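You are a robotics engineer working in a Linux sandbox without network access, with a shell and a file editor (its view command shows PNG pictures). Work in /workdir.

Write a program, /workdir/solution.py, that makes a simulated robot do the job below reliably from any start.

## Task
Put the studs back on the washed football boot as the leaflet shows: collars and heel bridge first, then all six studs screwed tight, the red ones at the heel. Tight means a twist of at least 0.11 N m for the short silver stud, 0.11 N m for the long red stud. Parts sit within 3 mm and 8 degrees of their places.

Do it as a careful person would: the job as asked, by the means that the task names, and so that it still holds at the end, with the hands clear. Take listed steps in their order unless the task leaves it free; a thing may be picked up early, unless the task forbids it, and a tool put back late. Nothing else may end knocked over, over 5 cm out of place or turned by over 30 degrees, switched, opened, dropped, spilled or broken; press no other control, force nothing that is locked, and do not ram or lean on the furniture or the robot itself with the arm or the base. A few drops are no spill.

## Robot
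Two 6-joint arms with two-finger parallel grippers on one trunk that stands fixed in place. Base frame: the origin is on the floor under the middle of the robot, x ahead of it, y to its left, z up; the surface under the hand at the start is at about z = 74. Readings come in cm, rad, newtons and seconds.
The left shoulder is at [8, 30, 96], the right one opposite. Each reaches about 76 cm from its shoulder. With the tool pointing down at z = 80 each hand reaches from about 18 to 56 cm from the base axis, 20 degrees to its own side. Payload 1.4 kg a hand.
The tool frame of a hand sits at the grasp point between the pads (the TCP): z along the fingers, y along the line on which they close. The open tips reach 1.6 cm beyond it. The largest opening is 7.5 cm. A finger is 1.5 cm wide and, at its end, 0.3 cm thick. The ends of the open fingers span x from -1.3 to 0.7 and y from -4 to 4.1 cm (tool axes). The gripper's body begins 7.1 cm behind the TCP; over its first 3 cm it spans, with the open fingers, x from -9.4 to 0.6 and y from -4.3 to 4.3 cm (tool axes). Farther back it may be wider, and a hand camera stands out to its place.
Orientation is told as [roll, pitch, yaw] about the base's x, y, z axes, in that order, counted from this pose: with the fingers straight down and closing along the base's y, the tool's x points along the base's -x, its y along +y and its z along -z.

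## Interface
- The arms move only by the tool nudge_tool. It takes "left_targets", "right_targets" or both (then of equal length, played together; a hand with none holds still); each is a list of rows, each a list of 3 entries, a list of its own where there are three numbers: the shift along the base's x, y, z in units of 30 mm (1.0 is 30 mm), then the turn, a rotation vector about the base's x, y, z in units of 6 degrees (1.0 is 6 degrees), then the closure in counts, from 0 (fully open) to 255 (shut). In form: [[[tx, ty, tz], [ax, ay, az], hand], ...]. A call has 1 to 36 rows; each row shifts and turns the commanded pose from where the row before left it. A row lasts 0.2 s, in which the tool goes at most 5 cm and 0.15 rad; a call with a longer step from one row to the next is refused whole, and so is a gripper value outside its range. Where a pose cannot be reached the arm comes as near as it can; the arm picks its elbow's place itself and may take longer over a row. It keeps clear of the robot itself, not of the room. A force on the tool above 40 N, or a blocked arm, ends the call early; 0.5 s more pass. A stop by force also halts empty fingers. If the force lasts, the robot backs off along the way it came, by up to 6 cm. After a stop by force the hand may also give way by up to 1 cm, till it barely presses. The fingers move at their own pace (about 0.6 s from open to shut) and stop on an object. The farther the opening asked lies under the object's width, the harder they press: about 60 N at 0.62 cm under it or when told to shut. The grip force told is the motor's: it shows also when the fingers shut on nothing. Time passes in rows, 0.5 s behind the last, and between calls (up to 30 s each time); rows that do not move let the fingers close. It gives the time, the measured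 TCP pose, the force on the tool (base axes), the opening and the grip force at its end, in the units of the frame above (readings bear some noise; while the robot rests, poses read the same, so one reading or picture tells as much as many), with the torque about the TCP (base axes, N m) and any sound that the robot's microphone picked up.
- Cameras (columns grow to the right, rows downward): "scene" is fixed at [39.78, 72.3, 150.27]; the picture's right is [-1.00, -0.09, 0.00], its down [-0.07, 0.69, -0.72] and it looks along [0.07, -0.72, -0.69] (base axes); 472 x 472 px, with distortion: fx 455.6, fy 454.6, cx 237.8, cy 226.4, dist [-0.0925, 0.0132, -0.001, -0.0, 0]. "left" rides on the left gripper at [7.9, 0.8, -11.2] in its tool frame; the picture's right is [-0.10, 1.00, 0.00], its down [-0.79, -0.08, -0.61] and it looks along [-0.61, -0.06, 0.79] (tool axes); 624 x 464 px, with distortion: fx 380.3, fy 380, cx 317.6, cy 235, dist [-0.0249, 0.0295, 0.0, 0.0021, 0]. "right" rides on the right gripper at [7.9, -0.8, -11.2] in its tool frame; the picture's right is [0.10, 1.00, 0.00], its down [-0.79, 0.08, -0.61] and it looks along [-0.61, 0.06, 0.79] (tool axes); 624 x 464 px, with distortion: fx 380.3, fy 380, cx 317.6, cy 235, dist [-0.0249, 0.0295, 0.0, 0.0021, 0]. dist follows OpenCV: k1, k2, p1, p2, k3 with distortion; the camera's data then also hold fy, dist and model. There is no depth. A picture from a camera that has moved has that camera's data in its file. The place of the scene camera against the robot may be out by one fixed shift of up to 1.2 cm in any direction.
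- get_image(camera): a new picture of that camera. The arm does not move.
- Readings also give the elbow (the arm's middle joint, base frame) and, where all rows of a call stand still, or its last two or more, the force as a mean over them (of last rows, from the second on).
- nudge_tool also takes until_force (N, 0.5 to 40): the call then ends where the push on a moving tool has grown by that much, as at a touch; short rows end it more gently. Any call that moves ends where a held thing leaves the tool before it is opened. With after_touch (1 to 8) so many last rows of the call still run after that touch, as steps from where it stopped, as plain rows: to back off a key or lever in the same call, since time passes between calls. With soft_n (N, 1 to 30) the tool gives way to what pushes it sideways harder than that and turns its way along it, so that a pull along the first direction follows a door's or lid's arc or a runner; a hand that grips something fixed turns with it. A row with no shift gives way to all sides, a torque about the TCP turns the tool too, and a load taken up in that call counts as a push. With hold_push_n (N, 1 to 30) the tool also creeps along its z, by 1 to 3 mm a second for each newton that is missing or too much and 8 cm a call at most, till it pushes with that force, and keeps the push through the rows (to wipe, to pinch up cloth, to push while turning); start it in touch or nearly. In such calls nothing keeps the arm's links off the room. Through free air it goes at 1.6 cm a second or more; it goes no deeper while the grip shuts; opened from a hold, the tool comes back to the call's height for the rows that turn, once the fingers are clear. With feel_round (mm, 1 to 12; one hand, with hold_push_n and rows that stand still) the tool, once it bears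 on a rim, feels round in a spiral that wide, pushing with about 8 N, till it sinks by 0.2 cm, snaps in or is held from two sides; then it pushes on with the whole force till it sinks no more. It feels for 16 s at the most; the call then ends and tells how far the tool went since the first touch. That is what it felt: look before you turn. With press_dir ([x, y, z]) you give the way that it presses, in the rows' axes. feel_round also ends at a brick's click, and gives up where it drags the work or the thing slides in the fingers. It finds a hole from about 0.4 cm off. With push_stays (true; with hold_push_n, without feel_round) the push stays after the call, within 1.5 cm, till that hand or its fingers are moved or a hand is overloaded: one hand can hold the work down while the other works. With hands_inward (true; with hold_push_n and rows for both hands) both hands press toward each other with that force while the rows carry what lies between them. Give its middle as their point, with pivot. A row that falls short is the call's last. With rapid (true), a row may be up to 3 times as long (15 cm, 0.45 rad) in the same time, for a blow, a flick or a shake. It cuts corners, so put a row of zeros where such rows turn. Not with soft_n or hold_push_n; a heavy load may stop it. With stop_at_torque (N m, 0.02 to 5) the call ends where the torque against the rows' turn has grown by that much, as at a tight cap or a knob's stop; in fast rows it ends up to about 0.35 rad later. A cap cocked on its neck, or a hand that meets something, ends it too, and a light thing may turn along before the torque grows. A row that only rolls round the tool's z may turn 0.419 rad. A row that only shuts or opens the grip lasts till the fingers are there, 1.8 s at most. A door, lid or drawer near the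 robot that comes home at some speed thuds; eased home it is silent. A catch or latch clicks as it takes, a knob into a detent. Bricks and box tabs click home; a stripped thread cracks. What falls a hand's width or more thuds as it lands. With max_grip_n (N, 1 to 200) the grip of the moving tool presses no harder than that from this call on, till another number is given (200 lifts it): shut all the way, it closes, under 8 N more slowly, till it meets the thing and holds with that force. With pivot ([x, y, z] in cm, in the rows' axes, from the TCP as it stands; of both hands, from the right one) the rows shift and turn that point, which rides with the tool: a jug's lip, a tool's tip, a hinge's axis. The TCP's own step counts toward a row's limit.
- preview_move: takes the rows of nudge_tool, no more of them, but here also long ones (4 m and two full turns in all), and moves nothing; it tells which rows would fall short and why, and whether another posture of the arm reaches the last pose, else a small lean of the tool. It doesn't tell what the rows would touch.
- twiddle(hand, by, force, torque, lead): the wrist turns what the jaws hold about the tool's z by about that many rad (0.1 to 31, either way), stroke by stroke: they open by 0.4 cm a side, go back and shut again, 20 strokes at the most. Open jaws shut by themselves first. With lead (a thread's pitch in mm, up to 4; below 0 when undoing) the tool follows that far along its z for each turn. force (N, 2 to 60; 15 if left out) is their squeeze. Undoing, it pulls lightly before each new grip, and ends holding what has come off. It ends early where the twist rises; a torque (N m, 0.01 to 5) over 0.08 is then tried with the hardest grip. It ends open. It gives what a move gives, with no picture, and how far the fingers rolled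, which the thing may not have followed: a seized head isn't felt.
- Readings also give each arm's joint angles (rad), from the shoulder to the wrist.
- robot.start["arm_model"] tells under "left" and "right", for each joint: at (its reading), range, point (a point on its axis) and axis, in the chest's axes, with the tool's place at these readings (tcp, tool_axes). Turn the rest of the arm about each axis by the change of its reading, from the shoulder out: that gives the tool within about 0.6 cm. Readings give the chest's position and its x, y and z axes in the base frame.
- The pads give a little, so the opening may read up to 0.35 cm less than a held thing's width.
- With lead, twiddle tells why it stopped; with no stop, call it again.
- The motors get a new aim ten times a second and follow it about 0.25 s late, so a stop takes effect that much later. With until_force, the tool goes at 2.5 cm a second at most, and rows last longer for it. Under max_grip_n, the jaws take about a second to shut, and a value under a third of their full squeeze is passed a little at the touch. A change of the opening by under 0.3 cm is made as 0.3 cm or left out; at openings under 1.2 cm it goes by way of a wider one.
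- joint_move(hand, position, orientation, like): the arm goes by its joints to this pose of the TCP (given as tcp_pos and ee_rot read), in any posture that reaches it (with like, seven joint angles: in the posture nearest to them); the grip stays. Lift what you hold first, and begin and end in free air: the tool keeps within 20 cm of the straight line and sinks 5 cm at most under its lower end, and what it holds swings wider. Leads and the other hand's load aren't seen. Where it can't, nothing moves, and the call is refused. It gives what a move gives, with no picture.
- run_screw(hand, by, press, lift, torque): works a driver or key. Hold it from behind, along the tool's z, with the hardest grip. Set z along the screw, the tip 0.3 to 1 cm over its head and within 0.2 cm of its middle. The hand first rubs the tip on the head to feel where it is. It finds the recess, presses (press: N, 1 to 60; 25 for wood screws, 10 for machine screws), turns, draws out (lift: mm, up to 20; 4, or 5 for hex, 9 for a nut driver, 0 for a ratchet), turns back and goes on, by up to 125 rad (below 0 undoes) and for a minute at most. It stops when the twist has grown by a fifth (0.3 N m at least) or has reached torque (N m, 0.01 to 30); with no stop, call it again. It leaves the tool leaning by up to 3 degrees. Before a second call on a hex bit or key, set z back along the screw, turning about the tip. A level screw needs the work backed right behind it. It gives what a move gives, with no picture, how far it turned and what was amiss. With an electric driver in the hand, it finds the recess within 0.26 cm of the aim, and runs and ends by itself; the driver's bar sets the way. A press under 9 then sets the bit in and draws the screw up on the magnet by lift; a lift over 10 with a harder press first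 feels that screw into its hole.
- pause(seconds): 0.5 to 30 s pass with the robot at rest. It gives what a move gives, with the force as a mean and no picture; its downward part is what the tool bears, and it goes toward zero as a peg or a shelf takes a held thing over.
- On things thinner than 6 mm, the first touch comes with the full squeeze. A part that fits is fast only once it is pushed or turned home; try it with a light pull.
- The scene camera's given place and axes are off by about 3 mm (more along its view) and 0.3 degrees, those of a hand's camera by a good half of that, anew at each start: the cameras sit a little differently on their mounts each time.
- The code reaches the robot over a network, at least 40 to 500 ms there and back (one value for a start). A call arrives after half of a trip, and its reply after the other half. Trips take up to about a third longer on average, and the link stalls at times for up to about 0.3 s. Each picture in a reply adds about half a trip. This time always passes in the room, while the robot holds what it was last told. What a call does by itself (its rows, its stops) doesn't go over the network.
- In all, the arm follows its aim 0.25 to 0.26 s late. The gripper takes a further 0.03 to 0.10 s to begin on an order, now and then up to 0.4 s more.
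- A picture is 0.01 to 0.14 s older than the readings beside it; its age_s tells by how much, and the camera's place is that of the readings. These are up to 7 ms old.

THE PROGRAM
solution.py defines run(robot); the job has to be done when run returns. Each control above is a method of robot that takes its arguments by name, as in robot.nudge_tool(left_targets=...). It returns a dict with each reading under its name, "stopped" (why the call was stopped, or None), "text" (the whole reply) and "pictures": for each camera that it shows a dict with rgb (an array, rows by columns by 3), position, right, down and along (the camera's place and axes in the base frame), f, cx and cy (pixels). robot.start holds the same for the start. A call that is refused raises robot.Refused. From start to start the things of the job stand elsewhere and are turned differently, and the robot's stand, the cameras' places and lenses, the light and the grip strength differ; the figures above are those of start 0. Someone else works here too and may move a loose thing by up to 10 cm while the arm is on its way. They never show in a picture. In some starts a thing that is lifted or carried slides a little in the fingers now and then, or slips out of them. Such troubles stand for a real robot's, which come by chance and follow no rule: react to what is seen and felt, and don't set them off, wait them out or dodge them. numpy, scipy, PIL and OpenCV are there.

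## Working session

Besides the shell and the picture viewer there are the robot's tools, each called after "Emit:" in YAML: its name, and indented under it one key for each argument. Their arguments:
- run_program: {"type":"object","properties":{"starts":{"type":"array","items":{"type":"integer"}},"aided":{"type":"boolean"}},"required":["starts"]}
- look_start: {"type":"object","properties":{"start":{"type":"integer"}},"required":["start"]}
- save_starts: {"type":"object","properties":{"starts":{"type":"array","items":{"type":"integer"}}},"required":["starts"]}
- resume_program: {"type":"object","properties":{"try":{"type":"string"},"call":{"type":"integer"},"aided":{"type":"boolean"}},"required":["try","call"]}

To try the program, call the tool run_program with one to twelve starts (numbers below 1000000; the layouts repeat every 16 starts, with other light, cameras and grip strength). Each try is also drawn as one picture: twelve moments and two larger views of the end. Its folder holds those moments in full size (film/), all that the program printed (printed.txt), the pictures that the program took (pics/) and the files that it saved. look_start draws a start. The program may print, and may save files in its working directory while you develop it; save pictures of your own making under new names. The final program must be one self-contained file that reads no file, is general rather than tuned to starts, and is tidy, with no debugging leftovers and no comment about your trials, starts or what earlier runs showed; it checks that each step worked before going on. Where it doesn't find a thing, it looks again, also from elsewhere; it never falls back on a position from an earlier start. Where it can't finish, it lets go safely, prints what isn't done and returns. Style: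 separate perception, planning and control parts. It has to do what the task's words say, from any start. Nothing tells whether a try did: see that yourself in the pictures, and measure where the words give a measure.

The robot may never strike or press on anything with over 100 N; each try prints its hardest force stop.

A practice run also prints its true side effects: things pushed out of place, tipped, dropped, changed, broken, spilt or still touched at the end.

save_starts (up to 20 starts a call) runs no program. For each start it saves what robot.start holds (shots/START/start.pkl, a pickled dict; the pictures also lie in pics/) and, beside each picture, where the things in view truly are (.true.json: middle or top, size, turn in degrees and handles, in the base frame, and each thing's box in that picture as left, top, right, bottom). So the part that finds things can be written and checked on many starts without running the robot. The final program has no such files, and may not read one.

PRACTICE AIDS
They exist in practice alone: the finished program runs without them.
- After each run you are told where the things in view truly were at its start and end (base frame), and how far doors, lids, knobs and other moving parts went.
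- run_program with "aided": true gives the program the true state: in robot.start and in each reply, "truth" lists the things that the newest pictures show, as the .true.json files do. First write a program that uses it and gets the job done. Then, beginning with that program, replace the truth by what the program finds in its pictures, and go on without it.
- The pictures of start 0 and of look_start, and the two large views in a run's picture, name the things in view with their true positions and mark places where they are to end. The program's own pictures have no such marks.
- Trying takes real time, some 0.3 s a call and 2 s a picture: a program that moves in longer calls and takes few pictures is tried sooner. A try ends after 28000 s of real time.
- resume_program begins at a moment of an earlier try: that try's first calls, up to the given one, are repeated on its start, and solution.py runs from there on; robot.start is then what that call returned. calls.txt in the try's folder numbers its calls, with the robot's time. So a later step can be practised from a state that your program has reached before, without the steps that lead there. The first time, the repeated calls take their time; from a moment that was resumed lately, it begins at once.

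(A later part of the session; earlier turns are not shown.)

```bash
cd /workdir; cat src/h_arm.py src/i_skills.py
```

```text
# =============================================================================
# Control: one arm
# =============================================================================

SHUT = 255


class Mishap(Exception):
    """A step did not work."""


class Slip(Mishap):
    """What a hand held has left its fingers."""


def closure_for(width):
    return int(round(np.clip(SHUT * (1 - width / 7.5), 0, SHUT)))


def straight_path(start, end, step=2.5):
    twist = start.twist_to(end)
    count = int(max(np.linalg.norm(twist[:3]) / step, np.linalg.norm(twist[3:]) / 0.145)) + 1
    return [start.twisted(twist * k / count) for k in range(1, count + 1)]


def joint_path(model, q_start, q_end, step=3.5):
    poses = [model.forward(q_start + (q_end - q_start) * k / 12) for k in range(13)]
    twists = np.array([a.twist_to(b) for a, b in zip(poses, poses[1:])])
    count = int(12 * max(np.linalg.norm(twists[:, :3], axis=1).max() / step,
                         np.linalg.norm(twists[:, 3:], axis=1).max() / 0.125)) + 1
    return [model.forward(q_start + (q_end - q_start) * k / count) for k in range(1, count + 1)]


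class Arm:
    """Moves one tool to true poses; aim is the pose that the motors were last told."""

    def __init__(self, rig, side):
        self.rig, self.side, self.model = rig, side, ARMS[side]
        self.hand = Hand(rig.belief, side)
        self.hand.read(rig.robot.start)
        self.aim, self.closure = self.hand.reading, closure_for(self.hand.width)
        self.mount = self.hand.reading.inverse() @ Picture(rig.robot.start["pictures"][side]).told
        self.camera = Thing(rig.belief, self.mount, [0.2] * 3 + [0.002] * 3, holder=self.hand)
        self.gripper = Thing(rig.belief, Pose(), np.zeros(6), holder=self.hand)

    def play(self, aims, **options):
        """One call with aims as rows; gives why it stopped, if it did."""
        steps = [start.twist_to(end) for start, end in zip([self.aim, *aims], aims)]
        rows = [[list(step[:3] / 3), list(step[3:] / (6 * DEG)), self.closure] for step in steps]
        reply = self.rig.robot.nudge_tool(**{self.side + "_targets": rows}, **options)
        self.rig.absorb(reply)
        self.aim = aims[-1]
        if not (reply["stopped"] or "out of reach" in reply["text"]):
            return None
        shortfall, self.aim = np.linalg.norm(self.aim.p - self.hand.reading.p), self.hand.reading
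        return reply["stopped"] or ("out of reach" if shortfall > 2 else None)

    def pace(self, aim):
        """The longest step of a row; a stretched arm goes slowly, or it would ring."""
        return np.clip(0.6 * self.model.spare_reach(self.model.solve(aim)), 0.5, 4.5)

    def send(self, aims, closure=None):
        """Go through aims; where a held thing only shifts in the fingers, grip it again and go on."""
        self.closure = self.closure if closure is None else closure
        aims, shifts = [self.model.attainable(aim) for aim in aims], 0
        while aims:
            aims = [aim for leg in zip([self.aim, *aims], aims) for aim in straight_path(*leg, self.pace(leg[1]))]
            stop = self.play(aims[:36])
            if stop and "left the tool" in stop and shifts < 5:
                row = int(re.search(r"\d+", stop)[0]) if "row" in stop else len(aims[:36])
                self.play([self.aim])
                aims, shifts = aims[row - 1:], shifts + 1
            elif stop:
                raise Mishap(f"the {self.side} arm stopped: {stop}")
            else:
                aims = aims[36:]
            if self.closure == SHUT and not self.holding:
                raise Slip(f"the {self.side} hand is empty")

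    @property
    def holding(self):
        return self.closure == SHUT and self.hand.width > 0.25

    def swing(self, q, closure=None):
        self.send(joint_path(self.model, self.model.solve(self.aim), q), closure)

    def shift(self, shift, step=2.5):
        self.send(straight_path(self.aim, self.aim.shifted(shift), step))

    def open(self, width):
        self.send([self.aim], closure_for(width))

    def shut(self, force):
        self.closure = SHUT
        if self.play([self.aim], max_grip_n=force):
            self.play([self.aim])
        return self.hand.width

    def trim(self, miss):
        """Move the aim by a twist, and on through the swing joint's play."""
        lever = np.cross(UP, self.hand.pose.p - self.model.base)
        aside = miss[:3] @ lever / np.linalg.norm(lever)
        play = lever * (self.hand.slack + np.sign(aside) * self.hand.PLAY) * (abs(aside) > 0.04)
        step = np.clip(np.linalg.norm(miss[:3]) / 3, 0.35, 1.5)
        self.send(straight_path(self.aim, self.aim.twisted(miss + np.r_[play, 0, 0, 0]), step))

    def settle(self, pose, level=0.1, height=0.15, tries=5):
        """Trim the aim till the tool rests at the pose, in spite of friction and play."""
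        for k in range(tries):
            miss = self.hand.pose.twist_to(pose)
            if np.hypot(*miss[:2]) < level and abs(miss[2]) < height:
                break
            self.trim(miss * [1, 1, 1, 0.6, 0.6, 0.6] * (1 if k < 2 else 0.7))
            if np.linalg.norm(self.hand.reading.p - self.aim.p) > 2.2:
                self.relax()
                raise Mishap(f"something is in the way of the {self.side} hand")

    @property
    def ahead(self):
        return np.cross(self.hand.pose.R[:, 1], UP)

    @property
    def lag(self):
        """How far the tool stays above its aim; it grows with what the tool presses on."""
        return self.hand.reading.p[2] - self.aim.p[2]

    def lower(self, pose, free, beyond=0.4):
        """Go down toward a pose till the tool bears on something; steer only while more than free above it."""
        sunk = 1.0
        while self.lag < (0.75 if sunk < 0.1 else 1.5) and self.hand.pose.p[2] > pose.p[2] - beyond:
            before = self.hand.pose.p
            steer = 0.7 * (pose.p - before) if before[2] - pose.p[2] > free else -0.08 * self.ahead * (self.lag > 0.3)
            self.trim(np.r_[steer[:2], -0.25, 0, 0, 0])
            sunk = before[2] - self.hand.pose.p[2]

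    def wiggle(self, size):
        """Let the aim circle once, so that what bears on a rim may slip in."""
        ahead, turns = self.ahead, np.linspace(0, 3 * np.pi, 13)
        self.send([self.aim.shifted(size * (np.sin(t) * ahead + 0.7 * np.cos(t) * np.cross(UP, ahead))) for t in turns]
                  + [self.aim])

    def relax(self):
        """Take back what the aim presses by."""
        self.shift((self.hand.reading.p - self.aim.p) * 0.7)

    def rise(self):
        """Get clear of whatever is round the fingers, without spreading them or losing what they hold."""
        self.send([self.aim.shifted(3 * UP)], self.closure if self.holding else closure_for(max(self.hand.width, 1.0)))

    def let_go(self):
        if self.holding:
            self.relax()
            self.open(self.hand.width + OPEN_BY)
            self.shift(3 * UP, step=1.0)
        else:
            self.rise()


class Rig:
    """Both arms and all cameras."""

    def __init__(self, robot):
        self.robot, self.belief = robot, Belief()
        self.arms = [Arm(self, side) for side in SIDES]
        self.room = Room(self.belief)
        self.scene = Thing(self.belief, Picture(robot.start["pictures"]["scene"]).told, [0.7] * 3 + [0.005] * 3)

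    def absorb(self, reply):
        for arm in self.arms:
            arm.hand.read(reply)

    def look(self, arm=None, reply=None):
        """A view from a hand's camera, taken once it is at rest, or from the scene camera."""
        name = arm.side if arm else "scene"
        picture = Picture((reply or self.robot.get_image(camera=name))["pictures"][name])
        if arm and np.linalg.norm(picture.told.p - (arm.hand.reading @ arm.mount).p) > 0.3:
            self.absorb(self.robot.pause(seconds=1.0))
            picture = Picture(self.robot.get_image(camera=name)["pictures"][name])
        if arm:
            arm.hand.move_to(picture.told @ arm.mount.inverse())
            arm.gripper.parts = gripper_parts(arm.hand.width)
        spheres = np.vstack([other.hand.body(other.hand.q, hand_spheres(other.hand.width))
                             for other in self.arms if other is not arm])
        return View(picture, arm.camera if arm else self.scene, self.room, [arm.gripper] if arm else [], spheres)

# =============================================================================
# Control: going about and looking
# =============================================================================

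class Scout:
    """Takes the arms, one at a time, to where they are needed, and looks for things."""

    def __init__(self, rig):
        self.rig, self.room, self.arms = rig, rig.room, rig.arms
        self.working = None

    def ready_arms(self):
        return [arm for arm in self.arms if arm.camera in self.room.oriented]

    def lookout(self, arm, outward, reach=20, height=100, tilt=4):
        """A pose high up and close to the arm's base, turned outward from straight ahead."""
        yaw = np.sign(arm.model.base[1]) * outward * DEG
        return Pose(arm.model.base * [1, 1, 0] + reach * heading(yaw) + height * UP, tool_rotation(yaw, tilt * DEG))

    def travel(self, arm, pose, width=None):
        """Go to a pose by a clear route, with the other arm out of the way."""
        if self.working is not arm:
            self.park()
        self.working = arm
        spheres = np.vstack([hand_spheres(max(arm.hand.width, width or 0))]
                            + [load_spheres(part) for part in self.room.held_by(arm.hand)])
        route = Planner(self.room).route(arm, pose, spheres)
        if route is None:
            raise Mishap(f"no clear way for the {arm.side} arm")
        for q in route:
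            arm.swing(q, closure_for(width) if width and q is route[-1] else None)

    def park(self):
        if self.working:
            self.travel(self.working, self.lookout(self.working, 55))
        self.working = None

    def look_at(self, point, distance, arms=None, **style):
        """A view of a point from whichever hand gets the best one; None where neither does."""
        planner = Planner(self.room)
        choices = [(*planner.viewpoint(arm, point, distance, **style), arm) for arm in arms or self.arms]
        _, pose, arm = max(choices, key=lambda choice: choice[0] + 0.2 * (choice[2] is self.working and choice[0] > 0))
        if pose is None:
            return None
        self.travel(arm, pose, 7.5)
        return self.rig.look(arm)

    def overview(self):
        self.park()
        self.room.study(self.rig.look())

    def get_ready(self):
        """Find the boot, and let each hand learn its errors from it."""
        for arm in self.arms:
            self.rig.look(arm, self.rig.robot.start).fit(arm.gripper)
        self.room.study(self.rig.look(None, self.rig.robot.start))
        for arm in self.arms:
            arm.shift(9 * UP)
            arm.swing(arm.model.solve(self.lookout(arm, 55)))
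        self.overview()
        for arm, outward in itertools.product(self.arms, (-25, 0, -50, 25)):
            if not self.room.boot:
                self.travel(arm, self.lookout(arm, outward, 26, 106, 18))
                self.room.study(self.rig.look(arm))
        if not self.room.boot:
            raise Mishap("the boot is nowhere to be seen")
        for arm in reversed(self.arms):
            for turn, tilt, distance in ((0, 20, 30), (-35, 40, 24), (35, 40, 24)):
                middle = self.room.boot.pose.apply(BOOT_MIDDLE)
                view = self.look_at(middle, distance, [arm], turn=turn * DEG, tilt=tilt * DEG)
                if view:
                    view.fit(arm.gripper)
                    self.room.spot_boot(view)
                    self.room.spot_leaflet(view)
        if not self.ready_arms():
            raise Mishap("no hand gets a good look at the boot")
        self.search(lambda: self.room.block, self.room.boot.pose.apply([0, -35, 0]))

    def search(self, found, near):
        """Look over the table, outward from a point, till what is wanted has been found; gives that."""
        self.overview()
        middle = self.room.boot.pose.apply(BOOT_MIDDLE)
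        points = [point for point in box((27, 41, 55, 69), np.arange(-63, 64, 18), (TABLE_Z,))
                  if level_gap(point, middle) < 50]
        result = found()
        for point in sorted([near * [1, 1, 0] + TABLE_Z * UP, *points], key=lambda point: level_gap(point, near)):
            view = not result and self.look_at(point, 32)
            if view:
                self.room.study(view)
                result = found()
        return result

    def sight(self, part, arm):
        """Look at where a part should be; tells whether it is still there."""
        place = part.holder.pose.apply([0, 0, BLOCK_HEIGHT + 0.5]) if part.holder else part.middle
        view = self.look_at(place, 27, [arm])
        if not view:
            return True
        self.room.spot_block(view)
        if not part.holder:
            self.room.spot_parts(view)
        there = part in self.room.parts and self.room.refit(view, part, np.pi)
        closer = lying(part.pose) and self.look_at(part.middle, 18, [arm])
        if closer and self.room.refit(closer, part, np.pi) or there:
            return True
        self.room.forget(part)
        self.room.dismissed.append((part.kind, place))
        return False

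    def confirm(self, part, place):
        """Look from several sides whether a collar or the bridge sits at a place on the boot."""
        views = (self.look_at(part.middle, 20, self.ready_arms(), turn=turn * DEG, tilt=25 * DEG) for turn in (-40, 0, 40))
        return any(view and self.room.sits_at(view, part, place) for view in views)

    def inspect(self):
        """Look over the sole, and forget the parts that are no longer where they were put."""
        doubtful = [part for part in self.room.held_by(self.room.boot) if part.parts[0][0].hue]
        for turn in (0, -40, 40):
            if doubtful:
                place = np.mean([part.middle for part in doubtful], axis=0)
                view = self.look_at(place, 26, self.ready_arms(), turn=turn * DEG)
                shares = self.room.fit_boot(view or self.rig.look())
                doubtful = [part for part in doubtful if not shares[part]]
        for part in doubtful:
            self.room.forget(part)


# =============================================================================
# Control: taking, seating and screwing
# =============================================================================

CARRY_FORCE = 35
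SCREW_FORCE = 30
SCREW_HEIGHT = 1.25                         # of the fingers' ends above the pad
FREE_TURNS, MOST_TURNS = 5, 11              # before a stud can be tight, and after which it must be
STUD_START = 1.5                            # of a stud's head above the pad, before it is turned
PULL = 2.0                                  # an aim this far above the tool pulls with about 6 N
BLOCK_DRAG = [0.4, 0.4, 0, 0, 0, 0.05]      # how far the block may move when a stud is drawn from it
SET_DOWN_GAP = 0.4                          # from here a part is lowered onto the table by feel


class Fitter:
    def __init__(self, scout):
        self.scout, self.rig, self.room = scout, scout.rig, scout.room

    def close_on(self, arm, part, grip, stance):
        """Shut the jaws on a resting part; gives the pose that the tool was to have in the part's frame."""
        offset = part.pose.inverse() @ stance.tool

        def over(height):
            return (part.pose @ offset).shifted(height * stance.way)

        self.scout.travel(arm, over(3.5), grip.width + OPEN_BY)
        if not self.room.refit(self.rig.look(arm), part):
            self.room.forget(part)
            raise Mishap(f"the {part.kind} is not where it was")
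        arm.settle(over(1.9), 0.3, 0.5)
        arm.settle(over(0.6), 0.25, 0.4)
        self.room.refit(self.rig.look(arm), part, 8 * DEG)
        arm.settle(over(0))
        width = arm.shut(CARRY_FORCE)
        if part.holder:
            self.rig.belief.loosen(part.holder.slot, BLOCK_DRAG)
        if abs(width - grip.width) > 0.4:
            self.room.forget(part)
            raise Mishap(f"the fingers missed the {part.kind}")
        return offset

    def take(self, arm, part, grip):
        """Lift a part; a stud in the block is taken by its flats, since it would roll off its corners."""
        planner = Planner(self.room, part)
        stance = planner.stance(arm, like_poses(part.kind, part.pose), grip, taking=True)
        if stance.tool is None:
            raise Mishap(f"the {part.kind} is out of reach")
        offset = self.close_on(arm, part, grip, stance)
        if part.holder and arm.hand.width > ON_FLATS:
            gripped = part.pose @ offset @ grip.tool.inverse()
            turned = planner.stance(arm, [gripped @ Pose(R=rot_z(turn * DEG)) for turn in (-30, 30)], grip)
            if turned.score > 0.3:
                arm.let_go()
                offset = self.close_on(arm, part, grip, turned)
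        doubt = [0.15 if lying(part.pose) else 0.05, 0.02, 0.05, 0.01, 0.02, 0.01]
        part.hand_to(arm.hand)
        held = part.local @ offset @ grip.tool.inverse()
        R = rot_exp(np.cross(held.R @ grip.tool.R[:, 1], [0, 1, 0])) @ held.R
        part.put(Pose(held.p * [1, 0, 1] - R @ grip.tool.p * [0, 1, 0], R), doubt, arm.hand)
        arm.shift(2.5 * stance.way, step=0.6)

    def check_hold(self, arm, part):
        """Look where the hand is, whether it still holds a part, and whether that has slid."""
        if arm.hand.width < 0.8:
            raise Slip(f"the {part.kind} has slipped out")
        view = self.rig.look(arm)
        self.room.fit_boot(view)
        self.room.refit_held(view, part)

    def bring(self, arm, part, goal, clearance):
        """Hold a part just above its goal, given as a function; gives the tool's pose for a shift from that goal."""
        grip = Grip(part.local.inverse(), arm.hand.width, 0)
        tool = Planner(self.room).stance(arm, like_poses(part.kind, goal()), grip).tool
        if tool is None:
            raise Mishap(f"the place for the {part.kind} is out of reach")
        turn = rot_z(bearing((goal().inverse() @ tool @ part.local).R[:, 0]))

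        def over(shift):
            return (goal() @ Pose(R=turn)).shifted(shift) @ part.local.inverse()

        self.scout.travel(arm, over((clearance + 3) * UP))
        self.check_hold(arm, part)
        arm.settle(over((clearance + 0.8) * UP), 0.2, 0.3)
        self.check_hold(arm, part)
        return over

    def press_home(self, arm, part, over, clearance, askew=False):
        """Lower a part onto its goal; where it is askew or lands on a rim, wiggle it, and then try beside it."""
        def is_home(within):
            self.check_hold(arm, part)
            return arm.hand.pose.p[2] - over(shift).p[2] < within

        for forward, left in ((0, 0), (-0.3, 0), (0.3, 0), (0, 0.25), (0, -0.25), (-0.6, 0), (0.6, 0)):
            shift = forward * arm.ahead + left * np.cross(UP, arm.ahead)
            arm.settle(over(shift + (clearance + 0.4) * UP), 0.1, 0.3)
            arm.lower(over(shift), clearance + 0.1)
            if is_home(0.2) and not askew:
                return
            arm.wiggle(0.4)
            arm.lower(over(shift), 9)
            if is_home(0.3):
                return
            arm.relax()
            arm.shift(0.8 * UP)
        raise Mishap(f"the {part.kind} does not go home")

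    def set_down(self, arm, part, spot):
        over = self.bring(arm, part, lambda: spot.shifted(SET_DOWN_GAP * UP), 0.0)
        arm.lower(over(-SET_DOWN_GAP * UP), 0.3, beyond=1.0)
        part.rest(part.pose.p, bearing(spot.R[:, 1]) - np.pi / 2, 0.4)
        arm.let_go()

    def free_hand(self, arm):
        """Get a hand empty and into free air; what it still holds is laid on the table."""
        if not arm.holding:
            for part in self.room.held_by(arm.hand):
                self.room.forget(part)
        elif not self.room.held_by(arm.hand):
            arm.open(arm.hand.width + OPEN_BY)
        arm.rise()
        for part in self.room.held_by(arm.hand):
            planner, grip = Planner(self.room), Grip(part.local.inverse(), arm.hand.width, 0)
            spots = list(planner.free_spots(part.kind))
            if part.kind in STUD_FACETS:        # on its shank's end, leaning so far that it lies down
                spots += [spot.shifted(0.25 * UP) @ Pose(R=rot_y(-45 * DEG)) for spot in spots]
            scores = [planner.stance(arm, like_poses(part.kind, spot.shifted(SET_DOWN_GAP * UP)), grip).score
                      for spot in spots]
            self.set_down(arm, part, spots[np.argmax(scores)])

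    @contextlib.contextmanager
    def may_drop_in(self, part, place):
        """Go on where a part slips out right over its place; the next check tells whether it has landed there."""
        try:
            yield
        except Slip:
            if level_gap(part.pose.p, self.room.boot.pose.apply(place.p)) > 1:
                raise

    def seat(self, arm, part, place):
        """Put a collar or the bridge on its sockets."""
        boot = self.room.boot
        with self.may_drop_in(part, place):
            self.press_home(arm, part, self.bring(arm, part, lambda: boot.pose @ place, 0.5), 0.5)
        part.put(place, SEATED, boot)
        arm.let_go()
        at_once = part.kind == "collar" and self.room.sits_at(self.rig.look(arm), part, place)
        if not (at_once or self.scout.confirm(part, place)):
            self.room.forget(part)
            raise Mishap(f"the {part.kind} does not sit right")

    def catches(self, arm, part, axis):
        """Give a stud a first twist, and try with a light pull whether its thread has caught."""
        arm.relax()
        arm.shift(-0.25 * UP)
        offset = arm.aim.p - arm.hand.reading_for(arm.hand.pose).p
        aims = [arm.hand.reading_for(pose).shifted(offset) for pose in Planner(self.room, part).first_twist(arm, axis)]
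        arm.send(aims)
        height = arm.hand.reading.p[2]
        arm.shift((arm.lag + PULL) * UP, step=1.0)
        caught = arm.hand.reading.p[2] - height < 0.55
        if not caught:
            arm.send([aim.shifted(PULL * UP) for aim in reversed(aims)])
        return caught

    def engage(self, arm, part, place):
        """Set a stud into its socket so that its thread catches."""
        boot = self.room.boot
        over = self.bring(arm, part, lambda: boot.pose @ place, 0.6)
        for attempt in range(4):
            self.press_home(arm, part, over, 0.6, askew=attempt > 0)
            held = part.local
            part.put(place, STARTED, boot)
            if self.catches(arm, part, boot.pose.apply(place.p)):
                return
            part.put(held, [0.1, 0.02, 0.1, 0.01, 0.05, 0.01], arm.hand)
        raise Mishap(f"the thread of the {part.kind} does not catch")

    def start_stud(self, arm, part, place):
        with self.may_drop_in(part, place):
            self.engage(arm, part, place)
        part.put(place, STARTED, self.room.boot)
        arm.let_go()


class Wrench:
    """Screws a started stud down, stroke by stroke, with the tilted hand swinging round the stud's axis."""

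    def __init__(self, scout, part, socket):
        self.scout, self.rig, self.room, self.part, self.socket = scout, scout.rig, scout.room, part, socket
        planner, point = Planner(self.room, part), self.room.boot.pose.apply(socket) + SCREW_HEIGHT * UP
        choices = [(*planner.sweep(arm, point, SCREW_OPENING), arm) for arm in scout.ready_arms()]
        _, self.tilt, self.first, self.last, self.arm = max(
            choices, key=lambda choice: choice[0] * (1.1 if choice[4] is scout.working else 1))
        if self.tilt is None:
            raise Mishap(f"there is no room to turn the {part.kind}")

    def at(self, yaw, lift=0.0):
        return pinch(self.room.boot.pose.apply(self.socket) + (SCREW_HEIGHT + lift) * UP, yaw, self.tilt)

    def arc(self, end, trim):
        """Swing to a yaw, while the aim's offset from the stud changes evenly to the trim."""
        hand = self.arm.hand
        start = end + wrap(bearing(self.arm.ahead) - end)
        offset = self.arm.aim.p - hand.reading_for(self.at(start)).p
        shares = np.linspace(0, 1, int(abs(end - start) / (7.6 * DEG)) + 2)[1:]
        self.arm.send([hand.reading_for(self.at(start + share * (end - start))).shifted(offset + share * (trim - offset))
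                       for share in shares])

    def look(self):
        self.room.fit_boot(self.rig.look(self.arm))

    def grip(self):
        """Shut the jaws on the head, at another height where they meet the dome or the collar."""
        for lift in (0, -0.1, 0.1, -0.2, 0.2):
            self.arm.settle(self.at(self.first, lift), 0.22, 0.18)
            if 1.2 < self.arm.shut(SCREW_FORCE) < 1.6:
                return
            self.arm.open(SCREW_OPENING)
            self.look()
        self.room.forget(self.part)
        raise Mishap(f"the {self.part.kind} does not stand in its socket")

    def stroke(self, steps):
        """Turn the head; gives how often its corners forced the jaws apart."""
        widths = [self.arm.hand.width]
        try:
            for yaw in np.linspace(self.first, self.last, steps + 1)[1:]:
                self.arc(yaw, -0.15 * UP)
                widths.append(self.arm.hand.width)
        except Slip:
            self.arm.rise()
        self.arm.open(SCREW_OPENING)
        return len(find_peaks([*widths, 0], height=1.37, prominence=0.085)[0])

    def tighten(self):
        """Go on till the head stays put under the jaws, which takes about twice the twist that is asked."""
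        arm, span = self.arm, self.first - self.last
        self.scout.travel(arm, self.at(self.last, 3.5), SCREW_OPENING)
        self.look()
        self.arc(self.first, 3.5 * UP)
        self.look()
        arm.settle(self.at(self.first, 0.6), 0.2, 0.3)
        rides, trim = 0, -0.2 * UP
        for count in range(int(MOST_TURNS * 2 * np.pi / span)):
            if count % 6 == 0:
                self.look()
            self.grip()
            running = count * span < FREE_TURNS * 2 * np.pi
            rides += self.stroke(1 if running else int(span / (20 * DEG) + 0.5)) * (not running)
            if rides >= 2:
                arm.shift(3 * UP, step=1.0)
                self.part.put(Pose(self.socket + COLLAR_HEIGHT * UP), [0.03, 0.03, 0.05, 0, 0, 0], self.room.boot)
                self.part.tight = True
                return
            self.arc(self.first, trim)
            trim = np.clip(trim + 0.6 * (self.at(self.first).p - arm.hand.pose.p), -0.8, 0.8)
        raise Mishap(f"the {self.part.kind} does not get tight")
```

```bash
cd /workdir; cat src/f_room.py src/g_planning.py src/j_job.py
```

```text
# =============================================================================
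# Perception: what stands where
# =============================================================================

SEATED = [0.03, 0.03, 0.02, 0, 0, 0]        # how well a part's place is known once it is home
STARTED = [0.03, 0.03, 0.2, 0, 0, 0]        # and a stud's while it is being screwed down


class Part(Thing):
    """A collar, bridge or stud; its holder is a hand, the block, the boot, or None on the table."""

    def __init__(self, belief, kind, pose, spread, holder=None):
        super().__init__(belief, pose, spread, SHAPES[kind], holder)
        self.kind, self.tight = kind, False

    def put(self, pose, spread, holder=None):
        super().put(pose, spread, holder)
        self.parts = (HELD_SHAPES if isinstance(holder, Hand) else SHAPES)[self.kind]

    def rest(self, place, yaw, spread):
        """It lies on the table, at about this place."""
        self.put(resting(self.kind, place, yaw), [spread, spread, 0, 0, 0, 0.15 * (self.kind == "bridge")])

    @property
    def middle(self):
        return self.pose.apply(self.parts[-1][0].middle)


class Room:
    """All that has been found so far."""

    def __init__(self, belief):
        self.belief = belief
        self.platform = Thing(belief, Pose(), np.zeros(6), [(PLATFORM, Pose())])
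        self.boot = self.leaflet = self.block = None
        self.leaflet_score, self.parts, self.oriented, self.dismissed = 0.0, [], set(), []

    def things(self):
        return [thing for thing in (self.platform, self.boot, self.leaflet, self.block) if thing] + self.parts

    def held_by(self, holder):
        return [part for part in self.parts if part.holder is holder]

    def loose(self, kind):
        return [part for part in self.parts if part.kind == kind and part.holder in (None, self.block)]

    def fitted(self, kind, socket):
        """The part of this kind that is on a socket of the boot, or None."""
        return next((part for part in self.held_by(self.boot)
                     if part.kind == kind and level_gap(part.local.p, socket) < 1), None)

    def forget(self, part):
        self.parts = [other for other in self.parts if other is not part]

    def forget_table(self):
        self.parts, self.dismissed = [part for part in self.parts if part.holder], []

    def study(self, view):
        """Take in whatever a wide view shows."""
        self.spot_boot(view)
        if self.boot:
            self.spot_leaflet(view)
            self.spot_block(view)
            self.spot_parts(view)

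    def spot_boot(self, view):
        """Find the boot by its sockets, or, once a camera has done so, follow their outlines."""
        if view.camera in self.oriented:
            self.fit_boot(view)
            return
        found = find_sockets(view)
        if not found:
            return
        pose, numbers, pixels = found
        boot = self.boot or Thing(self.belief, pose, [5, 5, 0.2, 0, 0, 0.2],
                                  [(BOSS, Pose(socket)) for socket in SOCKETS] + [(BOOT, Pose())])
        prior = self.belief.state
        view.tie(boot, SOCKETS[numbers] + BOSS.middle, pixels)
        if sum(share > 0.5 for share in view.fit(boot)[boot]) < 3:
            self.belief.restore(prior)
        else:
            self.boot = boot
            self.oriented.add(view.camera)

    def fit_boot(self, view, *others):
        return view.fit(self.boot, *self.held_by(self.boot), *others)

    def spot_leaflet(self, view):
        if self.leaflet_score < 0.9 or view.camera.holder is None:
            pose, score = find_leaflet(view, self.boot.pose.apply(BOOT_MIDDLE), [self.boot])
            if score > np.clip(self.leaflet_score, 0.7, 0.9):
                self.leaflet, self.leaflet_score = Thing(self.belief, pose, np.zeros(6), [(LEAFLET, Pose())]), score

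    def spot_block(self, view):
        pose = find_block(view, self.boot.pose.apply(BOOT_MIDDLE), 50, [self.platform, self.boot, self.leaflet])
        if not pose:
            return False
        if not (self.block and level_gap(pose.p, self.block.pose.p) < 2.5 and view.fit(self.block)[self.block]):
            self.parts = [part for part in self.parts if not self.block or part.holder is not self.block]
            self.block = Thing(self.belief, pose, [1, 1, 0, 0, 0, 0.12], [(BLOCK, Pose())])
            if not view.fit(self.block)[self.block]:
                return False
        self.read_holes(view)
        return True

    def read_holes(self, view):
        """Note which kind of stud stands in each of the block's holes."""
        free = view.free([self.platform, self.boot, self.leaflet])
        for hole in BLOCK_HOLES:
            kind = stud_at(view, free, self.block.pose.apply(hole))
            known = [part for part in self.held_by(self.block) if level_gap(part.local.p, hole) < 1]
            if kind and [part.kind for part in known] != [kind]:
                self.parts = [part for part in self.parts if part not in known]
                if kind in SHAPES:
                    self.parts.append(Part(self.belief, kind, Pose(hole), [0.03] * 3 + [0] * 3, self.block))

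    def is_plausible(self, sighting):
        """Not where it was dismissed, no glint on the bridge, and of a kind that the boot still lacks."""
        rings = [("silver stud", ring.p) for bridge in self.loose("bridge") for _, ring in bridge.solids()]
        return (sum(part.kind == sighting.kind for part in self.held_by(self.boot)) < KIT[sighting.kind]
                and not any(kind == sighting.kind and level_gap(place, sighting.place) < 1.5
                            for kind, place in self.dismissed + rings))

    def spot_parts(self, view):
        """Note the parts that lie on the table."""
        covers = [thing for thing in self.things() if thing not in self.held_by(None)]
        seen = []
        for sighting in filter(self.is_plausible, find_parts(view, self.boot.pose.apply(BOOT_MIDDLE), 56, covers)):
            known = [part for part in self.held_by(None) if part.kind == sighting.kind and part not in seen
                     and level_gap(part.pose.p, sighting.place) < 3.5]
            part = min(known, key=lambda part: level_gap(part.pose.p, sighting.place), default=None)
            if not part:
                part = Part(self.belief, sighting.kind, Pose(), np.zeros(6))
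                self.parts.append(part)
            part.rest(sighting.place, sighting.bearing, 0.6)
            seen.append(part)

    def sits_at(self, view, part, place):
        """Whether a collar or the bridge shows at a place on the boot; a miss along the line of sight tells nothing."""
        part.put(place, [0.3] * 3 + [0.02] * 3, self.boot)
        shows = bool(self.fit_boot(view)[part])
        centres = np.array([offset.apply(shape.middle) for shape, offset in part.parts])
        seen, wanted = part.pose.apply(centres), (self.boot.pose @ place).apply(centres)
        sight = seen - view.camera.pose.p
        misses = np.linalg.norm(np.cross(seen - wanted, sight), axis=1) / np.linalg.norm(sight, axis=1)
        part.put(place, SEATED, self.boot)
        return shows and np.all(misses < 0.27)

    def refit_held(self, view, part):
        """Follow a part that has slid in the fingers, which it does mostly downward."""
        if view.agreement(part) < 0.5:
            down = part.holder.pose.R[2] * [-1, 0, -1]
            spread = np.array([0.1, 0.02, 0.1, 0.01, 0.06, 0.01]) * (0.25 if part.kind in STUD_FACETS else 1)
            view.fit_widely([part], part.slot, spread, np.r_[0.3 * down, 0, 0, 0])

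    def refit(self, view, part, doubt=20 * DEG):
        """Fit a resting part, whose heading may be out by the doubt; tells whether it is there."""
        if part.holder or part.kind not in STUD_FACETS:
            things = [part.holder, *self.held_by(part.holder)] if part.holder else [part]
            return any(view.fit(*things).values()) or view.fit_widely(things, view.camera.holder.drift, 6 * Hand.DRIFT)
        yaws = bearing(part.pose.R[:, 2]) + np.arange(-doubt, doubt, 8 * DEG)
        score, yaw, pixel = match_stud(view, part.kind, part.pose.apply(HEX_MIDDLE), yaws)
        there = score > 0.2 + 0.03 * doubt          # the more headings are tried, the better a chance match gets
        if there:
            part.nominal = part.nominal.turned(rot_z(yaw - bearing(part.pose.R[:, 2])), part.nominal.apply(HEX_MIDDLE))
            view.tie(part, [HEX_MIDDLE], pixel, noise=1.5)
        return there

# =============================================================================
# Planning: grips, viewpoints and routes
# =============================================================================

Grip = namedtuple("Grip", "tool width merit")        # the tool's pose in the frame of the part
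Stance = namedtuple("Stance", "score tool way")      # the way leads up from the tool's pose
Transfer = namedtuple("Transfer", "score arm part grip goal")
TIP_LIFT = 0.25
OPEN_BY = 1.7
HEX_WIDTH = 1.4
ON_FLATS = 1.35                                      # the jaws read less than this on a head's flats
SCREW_OPENING = 2.9
STEADY_REACH = 0.85                                  # with less reach to spare, a swinging arm rings


def lying(pose):
    return pose.R[2, 2] < 0.9


def on_table(pose):
    return pose.p[2] < TABLE_Z + 1.5


def grips_for(kind, pose, exact):
    """The ways to take a part that rests like this; exact ones leave no doubt how it lies in the fingers."""
    frame, best_tilt, tilts = Pose(), 33, (15, 25, 33, 40, 45, 50, 53)
    if kind == "collar":
        spots = [((0, 0), 0, 2.1, 0.0)]
    elif kind == "bridge":
        spots = [((-0.2, 0), yaw, 1.2, -0.01 * abs(yaw)) for yaw in ((0,) if exact else (0, -15, 15))]
        if not exact:
            spots += [((-2, 0), yaw, 2.1, -0.1 - 0.005 * abs(yaw)) for yaw in (0, -15, 15, -30, 30)]
            spots += [((0, 0), 90, 6.0, -0.35)]
    elif lying(pose):
        frame = resting(kind, (0, 0), 0).inverse().shifted([-TABLE_Z, 0, 0])
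        spots = [((0.12, 0), 0, HEX_WIDTH, -0.2)]
        if exact:
            best_tilt, tilts = -10, (-26, -18, -10, -3)
        else:
            length = np.ptp(np.vstack([hull.points for hull in STUD_FACETS[kind]])[:, 2])
            spots = [((0, 0), side + yaw, HEX_WIDTH, -0.2 - 0.008 * abs(yaw))
                     for side in (0, 180) for yaw in (0, -12, 12, -24, 24)]
            spots += [((length / 2 - SHANK_LENGTH - HEX_MIDDLE[2], 0), yaw, length, -0.5) for yaw in (90, -90)]
    else:
        spots = [((0, 0), 0, HEX_WIDTH, 0.0)]
    if not exact:
        tilts += (0, -15, -30)
    return [Grip(frame @ pinch([*spot, TIP_LIFT], yaw * DEG, tilt * DEG), width, merit - 0.004 * abs(tilt - best_tilt))
            for spot, yaw, width, merit in spots for tilt in tilts]


def like_poses(kind, pose):
    """The poses in which a part looks as it does in this one."""
    turns = np.arange(0, 360, 360 if lying(pose) else 180 if kind == "bridge" else 10) * DEG
    return [Pose(pose.p, pose.R @ rot_z(turn)) for turn in turns]


def load_spheres(part):
    xs = (-2, 0, 2) if part.kind == "bridge" else (0,)
    return np.c_[part.local.apply([[x, 0, 0.3] for x in xs]), np.full(len(xs), 1.2)]


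def off_radial(arm, pose):
    """The angle by which the hand is turned from the arm's own direction."""
    return wrap(bearing(pose.R[:, 1]) - np.pi / 2 - bearing(pose.p - arm.model.base))


class Planner:
    """Plans for the room as it is believed to be now; the ignored things are no obstacles."""

    def __init__(self, room, *ignored):
        self.room, self.comforts = room, {}
        things = [thing for thing in room.things() if not isinstance(thing.holder, Hand)]
        self.solids = [solid for thing in things if thing not in ignored for solid in thing.solids()]

    def gaps(self, spheres):
        """Each sphere's distance from the nearest obstacle."""
        flat = spheres.reshape(-1, 4)
        gaps = flat[:, 2] - TABLE_Z
        for shape, pose in self.solids:
            local = pose.local(flat[:, :3])
            near = np.linalg.norm(local - shape.middle, axis=1) < shape.radius + 4 + flat[:, 3]
            if near.any():
                gaps[near] = np.minimum(gaps[near], shape.distance(local[near]))
        return (gaps - flat[:, 3]).reshape(spheres.shape[:-1])

    def comfort(self, arm, pose, width, room=0.0):
        """1 where the arm takes the pose with ease and keeps clear, below 0 where it can't."""
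        key = (arm.side, pose.p.tobytes(), pose.R.tobytes(), width, room)
        if key not in self.comforts:
            q = arm.model.solve(pose)
            q = arm.hand.joints_for(pose) if arm.model.ease(q) > -0.4 else q
            comfort = min(arm.model.ease(q), 1.0)
            if comfort > 0:
                spheres = arm.hand.body(q, hand_spheres(width))
                wanted = np.minimum(0.35 + 0.08 * np.linalg.norm(spheres[:, :3] - pose.apply(FINGER_END), axis=1), 2.5)
                comfort = min(comfort, np.min((self.gaps(spheres) - room) / wanted))
            self.comforts[key] = comfort
        return self.comforts[key]

    def stance(self, arm, poses, grip, taking=False):
        """The best way to hold a part in one of these poses; from the table it may be taken at a slant."""
        best = Stance(0.0, None, UP)
        tools = sorted((pose @ grip.tool for pose in poses), key=lambda tool: abs(off_radial(arm, tool)))
        for tool, slant in itertools.product(tools, (0, 1) if taking and on_table(poses[0]) else (0,)):
            cost, comfort = 0.1 * (abs(off_radial(arm, tool)) + slant), 1.0
            way = UP - slant * np.cross(tool.R[:, 1], UP)
            for height, leeway in ((0, 1), (3.5, 2), (1.7, 2)):
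                if comfort - cost > best.score:
                    comfort = min(comfort, leeway * self.comfort(arm, tool.shifted(height * way), grip.width + OPEN_BY))
            if comfort - cost > best.score:
                best = Stance(comfort - cost, tool, way)
        return best

    def transfer(self, arms, part, start, goal, least=0.0):
        """The best way to bring a part from one pose to another with one grip, or None."""
        best, grips = None, grips_for(part.kind, start, exact=not on_table(goal))
        for arm, grip in itertools.product(arms, sorted(grips, key=lambda grip: -grip.merit)):
            score = 1.0
            for pose in (start, goal):
                if score + grip.merit > (best.score if best else -1) and score > least:
                    score = min(score, self.stance(arm, like_poses(part.kind, pose), grip, pose is start).score)
            if score > least and score + grip.merit > (best.score if best else -1):
                best = Transfer(score + grip.merit, arm, part, grip, goal)
        return best

    def free_spots(self, kind):
        """Poses in which a part can rest on the open table in front of the boot."""
        boot = self.room.boot.pose
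        for x, y in itertools.product((-15, -21, -27), (-9, 3, -21, 15)):
            place = boot.apply([x, y, 0])
            if self.gaps(np.array([[*place[:2], TABLE_Z + 9, 0], [*place[:2], TABLE_Z + 5, 0]])).min() > 4.9:
                for yaw in range(0, {"collar": 30, "bridge": 180}.get(kind, 360), 30):
                    yield resting(kind, place, yaw * DEG)

    def detour(self, arms, part, goal):
        """A first transfer to a spot on the table from which a second one reaches the goal, or None."""
        best = Transfer(-1.0, None, part, None, None)
        for spot in self.free_spots(part.kind) if part.holder is None else ():
            second = self.transfer(arms, part, spot, goal)
            first = second and second.score > best.score and self.transfer(arms, part, part.pose, spot)
            if first and min(first.score, second.score) > best.score:
                best = first._replace(score=min(first.score, second.score))
            if best.score > 0.7:
                break
        return best if best.arm else None

    def in_sight(self, eye, point):
        return not any(shape.blocks(pose.local(eye), pose.local([point]), 0.3)[0]
                       for shape, pose in self.solids if shape.radius > 10)

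    def viewpoint(self, arm, point, distance, turn=0.0, tilt=15 * DEG):
        """A pose from which the hand's camera sees the point below the fingers, and its score."""
        best = (0.0, None)
        choices = box(np.arange(-80, 81, 20) * DEG, np.arange(0, 51, 10) * DEG, distance * np.array([1, 1.2, 1.5, 2]))
        costs = np.abs(choices - [turn, tilt, distance]) @ [0.25, 0.3, 0.5 / distance]
        for cost, (yaw, lean, reach) in zip(np.sort(costs), choices[np.argsort(costs)]):
            if 2 - cost <= best[0]:
                break
            R = tool_rotation(bearing(point - arm.model.base) + yaw, lean)
            eye = point - reach * R @ [-0.4, 0, 0.917]
            pose = Pose(eye - R @ arm.mount.p, R)
            comfort = self.comfort(arm, pose, 7.5, room=2.5) if self.in_sight(eye, point) else -1
            if comfort > 0 and 1 + comfort - cost > best[0]:
                best = (1 + comfort - cost, pose)
        return best

    def first_twist(self, arm, axis):
        """Poses that turn the tool clockwise round an upright axis: by 10 degrees, and on as far as there is room."""
        poses = [arm.hand.pose.turned(rot_z(-k * 5 * DEG), axis) for k in range(13)]
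        return poses[:3] + list(itertools.takewhile(
            lambda pose: min(self.comfort(arm, pose.shifted(lift * UP), SCREW_OPENING) for lift in (0, 2)) > 0.5, poses[3:]))

    def sweep(self, arm, point, width):
        """The best stroke round an upright axis through a point: score, tilt, first and last yaw."""
        best = (0.0, None, None, None)
        yaws = bearing(point - arm.model.base) + np.arange(-75, 76, 7.5) * DEG
        for tilt in np.array([33, 40, 46, 52, 58]) * DEG:
            poses = [pinch(point, yaw, tilt) for yaw in yaws]
            spare = np.array([arm.model.spare_reach(arm.hand.joints_for(pose)) for pose in poses])
            comfort = np.minimum([self.comfort(arm, pose, width) for pose in poses], (spare - STEADY_REACH) / 1.8)
            for steps, gain in ((16, 1.0), (14, 0.9), (8, 0.55), (6, 0.45), (4, 0.1), (2, 0.02)):
                worst = np.lib.stride_tricks.sliding_window_view(comfort, steps + 1).min(axis=1)
                scores = gain * np.minimum(worst / 0.6, 1) * (1 - 0.01 * np.abs(np.arange(len(worst)) + steps / 2 - 10))
                k = scores.argmax()
                if scores[k] * (1 - 0.1 * tilt) > best[0]:
                    best = (scores[k] * (1 - 0.1 * tilt), tilt, yaws[k + steps], yaws[k])
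        return best

    def stopovers(self, arm, q):
        """Postures above, behind and beside a given one, for getting to it or away from it."""
        pose, swing = arm.model.forward(q), rot_z(q[0])
        shifts = [[-back, 0, lift] for lift in (4, 9, 16, 24) for back in (0, 5, 12, 22)]
        shifts += [[-back, aside, lift] for back, lift in ((0, 2), (6, 8)) for aside in (-5, 5)] + [[-6, 0, 1.5]]
        poses = [pose.shifted(swing @ shift) for shift in shifts]
        poses += [Pose(arm.model.base + swing @ [out, 0, 5], tool_rotation(q[0], tilt * DEG))
                  for out, tilt in ((22, 8), (36, 25))]
        return [q] + [q for q in map(arm.model.solve, poses) if arm.model.ease(q) > 0.3]

    def route(self, arm, goal, spheres):
        """Postures that lead the hand, given as spheres, to a pose; None where there is no clear way."""
        ends = [arm.hand.q, arm.hand.joints_for(goal)]
        bodies = [arm.hand.body(q, spheres) for q in ends]
        end_gaps = [self.gaps(body) for body in bodies]
        known = {}

        def clear(a, b, margin):
            """Whether a leg keeps the margin, which sets in gradually from the route's ends."""
            key = (a.tobytes(), b.tobytes())
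            if key not in known:
                path = np.array([arm.hand.body(q, spheres) for q in np.linspace(a, b, int(length(a, b) / 2.5) + 2)])
                known[key] = self.gaps(path), [np.linalg.norm((path - body)[..., :3], axis=2) for body in bodies]
            gaps, ways = known[key]
            wanted = np.minimum(*[gap - 0.3 + 0.1 * margin * way for gap, way in zip(end_gaps, ways)])
            return np.all(gaps >= np.minimum(wanted, margin))

        def length(a, b):
            return np.linalg.norm((a - b) * [50, 45, 35, 22, 18, 9])

        ways = [(ends[0], a, b, ends[1]) for a, b in itertools.product(*[self.stopovers(arm, q) for q in ends])]
        ways.sort(key=lambda way: sum(length(a, b) + 5 * (a is not b) for a, b in zip(way, way[1:])))
        for margin, way in itertools.product((2.5, 1.6, 0.9), ways):
            if clear(*way[:2], margin) and clear(*way[2:], margin) and clear(*way[1:3], margin):
                return [b for a, b in zip(way, way[1:]) if a is not b]
        return None

# =============================================================================
# The job
# =============================================================================

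Step = namedtuple("Step", "kind socket")
FAR_ROW_FIRST = SOCKETS[[4, 2, 5, 3]]
STAGES = [[Step("collar", socket) for socket in FAR_ROW_FIRST] + [Step("bridge", np.zeros(3))],
          [Step("silver stud", socket) for socket in FAR_ROW_FIRST] + [Step("red stud", socket) for socket in SOCKETS[:2]]]
ATTEMPTS = 6


class Job:
    def __init__(self, robot):
        self.rig = Rig(robot)
        self.room, self.scout = self.rig.room, Scout(self.rig)
        self.fitter = Fitter(self.scout)

    def is_done(self, step):
        part = self.room.boot and self.room.fitted(*step)
        return bool(part) and (part.tight or step.kind not in STUD_FACETS)

    def choose(self, parts, place):
        """The best next transfer of one of these parts toward a place on the boot, or None."""
        arms, goal = self.scout.ready_arms(), self.room.boot.pose @ place
        transfers = (Planner(self.room, part).transfer(arms, part, part.pose, goal, 0.15) for part in parts)
        direct = max(filter(None, transfers), key=lambda it: it.score + 0.1 * (it.arm is self.scout.working), default=None)
        if direct and direct.score > 0.5:
            return direct
        detour = next(filter(None, (Planner(self.room, part).detour(arms, part, goal) for part in parts)), None)
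        return detour if detour and (not direct or detour.score > direct.score + 0.25) else direct

    def fetch(self, kind, place):
        """Get a part into a hand, with a grip that can bring it to its place on the boot."""
        def best():
            return self.choose(self.room.loose(kind), place)

        near = self.room.boot.pose.apply(BOOT_MIDDLE)
        for _ in range(10):
            near = next((part.pose.p for part in self.room.loose(kind)), near)
            transfer = best() or self.scout.search(best, near)
            if not transfer:
                raise Mishap(f"no {kind} is to be seen within reach")
            near = transfer.part.pose.p
            transfer = self.scout.sight(transfer.part, transfer.arm) and self.choose([transfer.part], place)
            if transfer:
                _, arm, part, grip, goal = transfer
                self.fitter.take(arm, part, grip)
                if not on_table(goal):
                    return arm, part
                self.fitter.set_down(arm, part, goal)
        raise Mishap(f"no {kind} could be taken")

    def do(self, step):
        kind, socket = step
        if kind not in STUD_FACETS:
            self.fitter.seat(*self.fetch(kind, Pose(socket)), Pose(socket))
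            return
        if not self.room.fitted(kind, socket):
            place = Pose(socket + STUD_START * UP)
            self.fitter.start_stud(*self.fetch(kind, place), place)
        Wrench(self.scout, self.room.fitted(kind, socket), socket).tighten()

    def recover(self):
        if self.scout.working:
            self.fitter.free_hand(self.scout.working)
        self.scout.park()
        self.room.forget_table()
        self.scout.overview()

    def persist(self, action, *details):
        """Try an action till it works, recovering from each mishap; tells whether it did."""
        for attempt in range(ATTEMPTS):
            try:
                if attempt:
                    self.recover()
                action(*details)
                return True
            except (Mishap, self.rig.robot.Refused) as mishap:
                print(f"Trouble: {mishap}.")
        return False

    def complete(self, stage):
        """Do a stage's steps and look the result over; tells whether all is in place."""
        for _ in range(2):
            self.room.forget_table()
            if not all(self.is_done(step) or self.persist(self.do, step) for step in stage):
                return False
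            self.persist(self.scout.inspect)
            if all(map(self.is_done, stage)):
                return True
        return False

    def work(self):
        finished = (self.scout.ready_arms() or self.persist(self.scout.get_ready)) and all(map(self.complete, STAGES))
        self.persist(self.scout.park if finished else self.recover)
        left = Counter(step.kind for stage in STAGES for step in stage if not self.is_done(step))
        if left:
            print("Not done:", ", ".join(f"{count} x {kind}" for kind, count in left.items()))


def run(robot):
    Job(robot).work()
```

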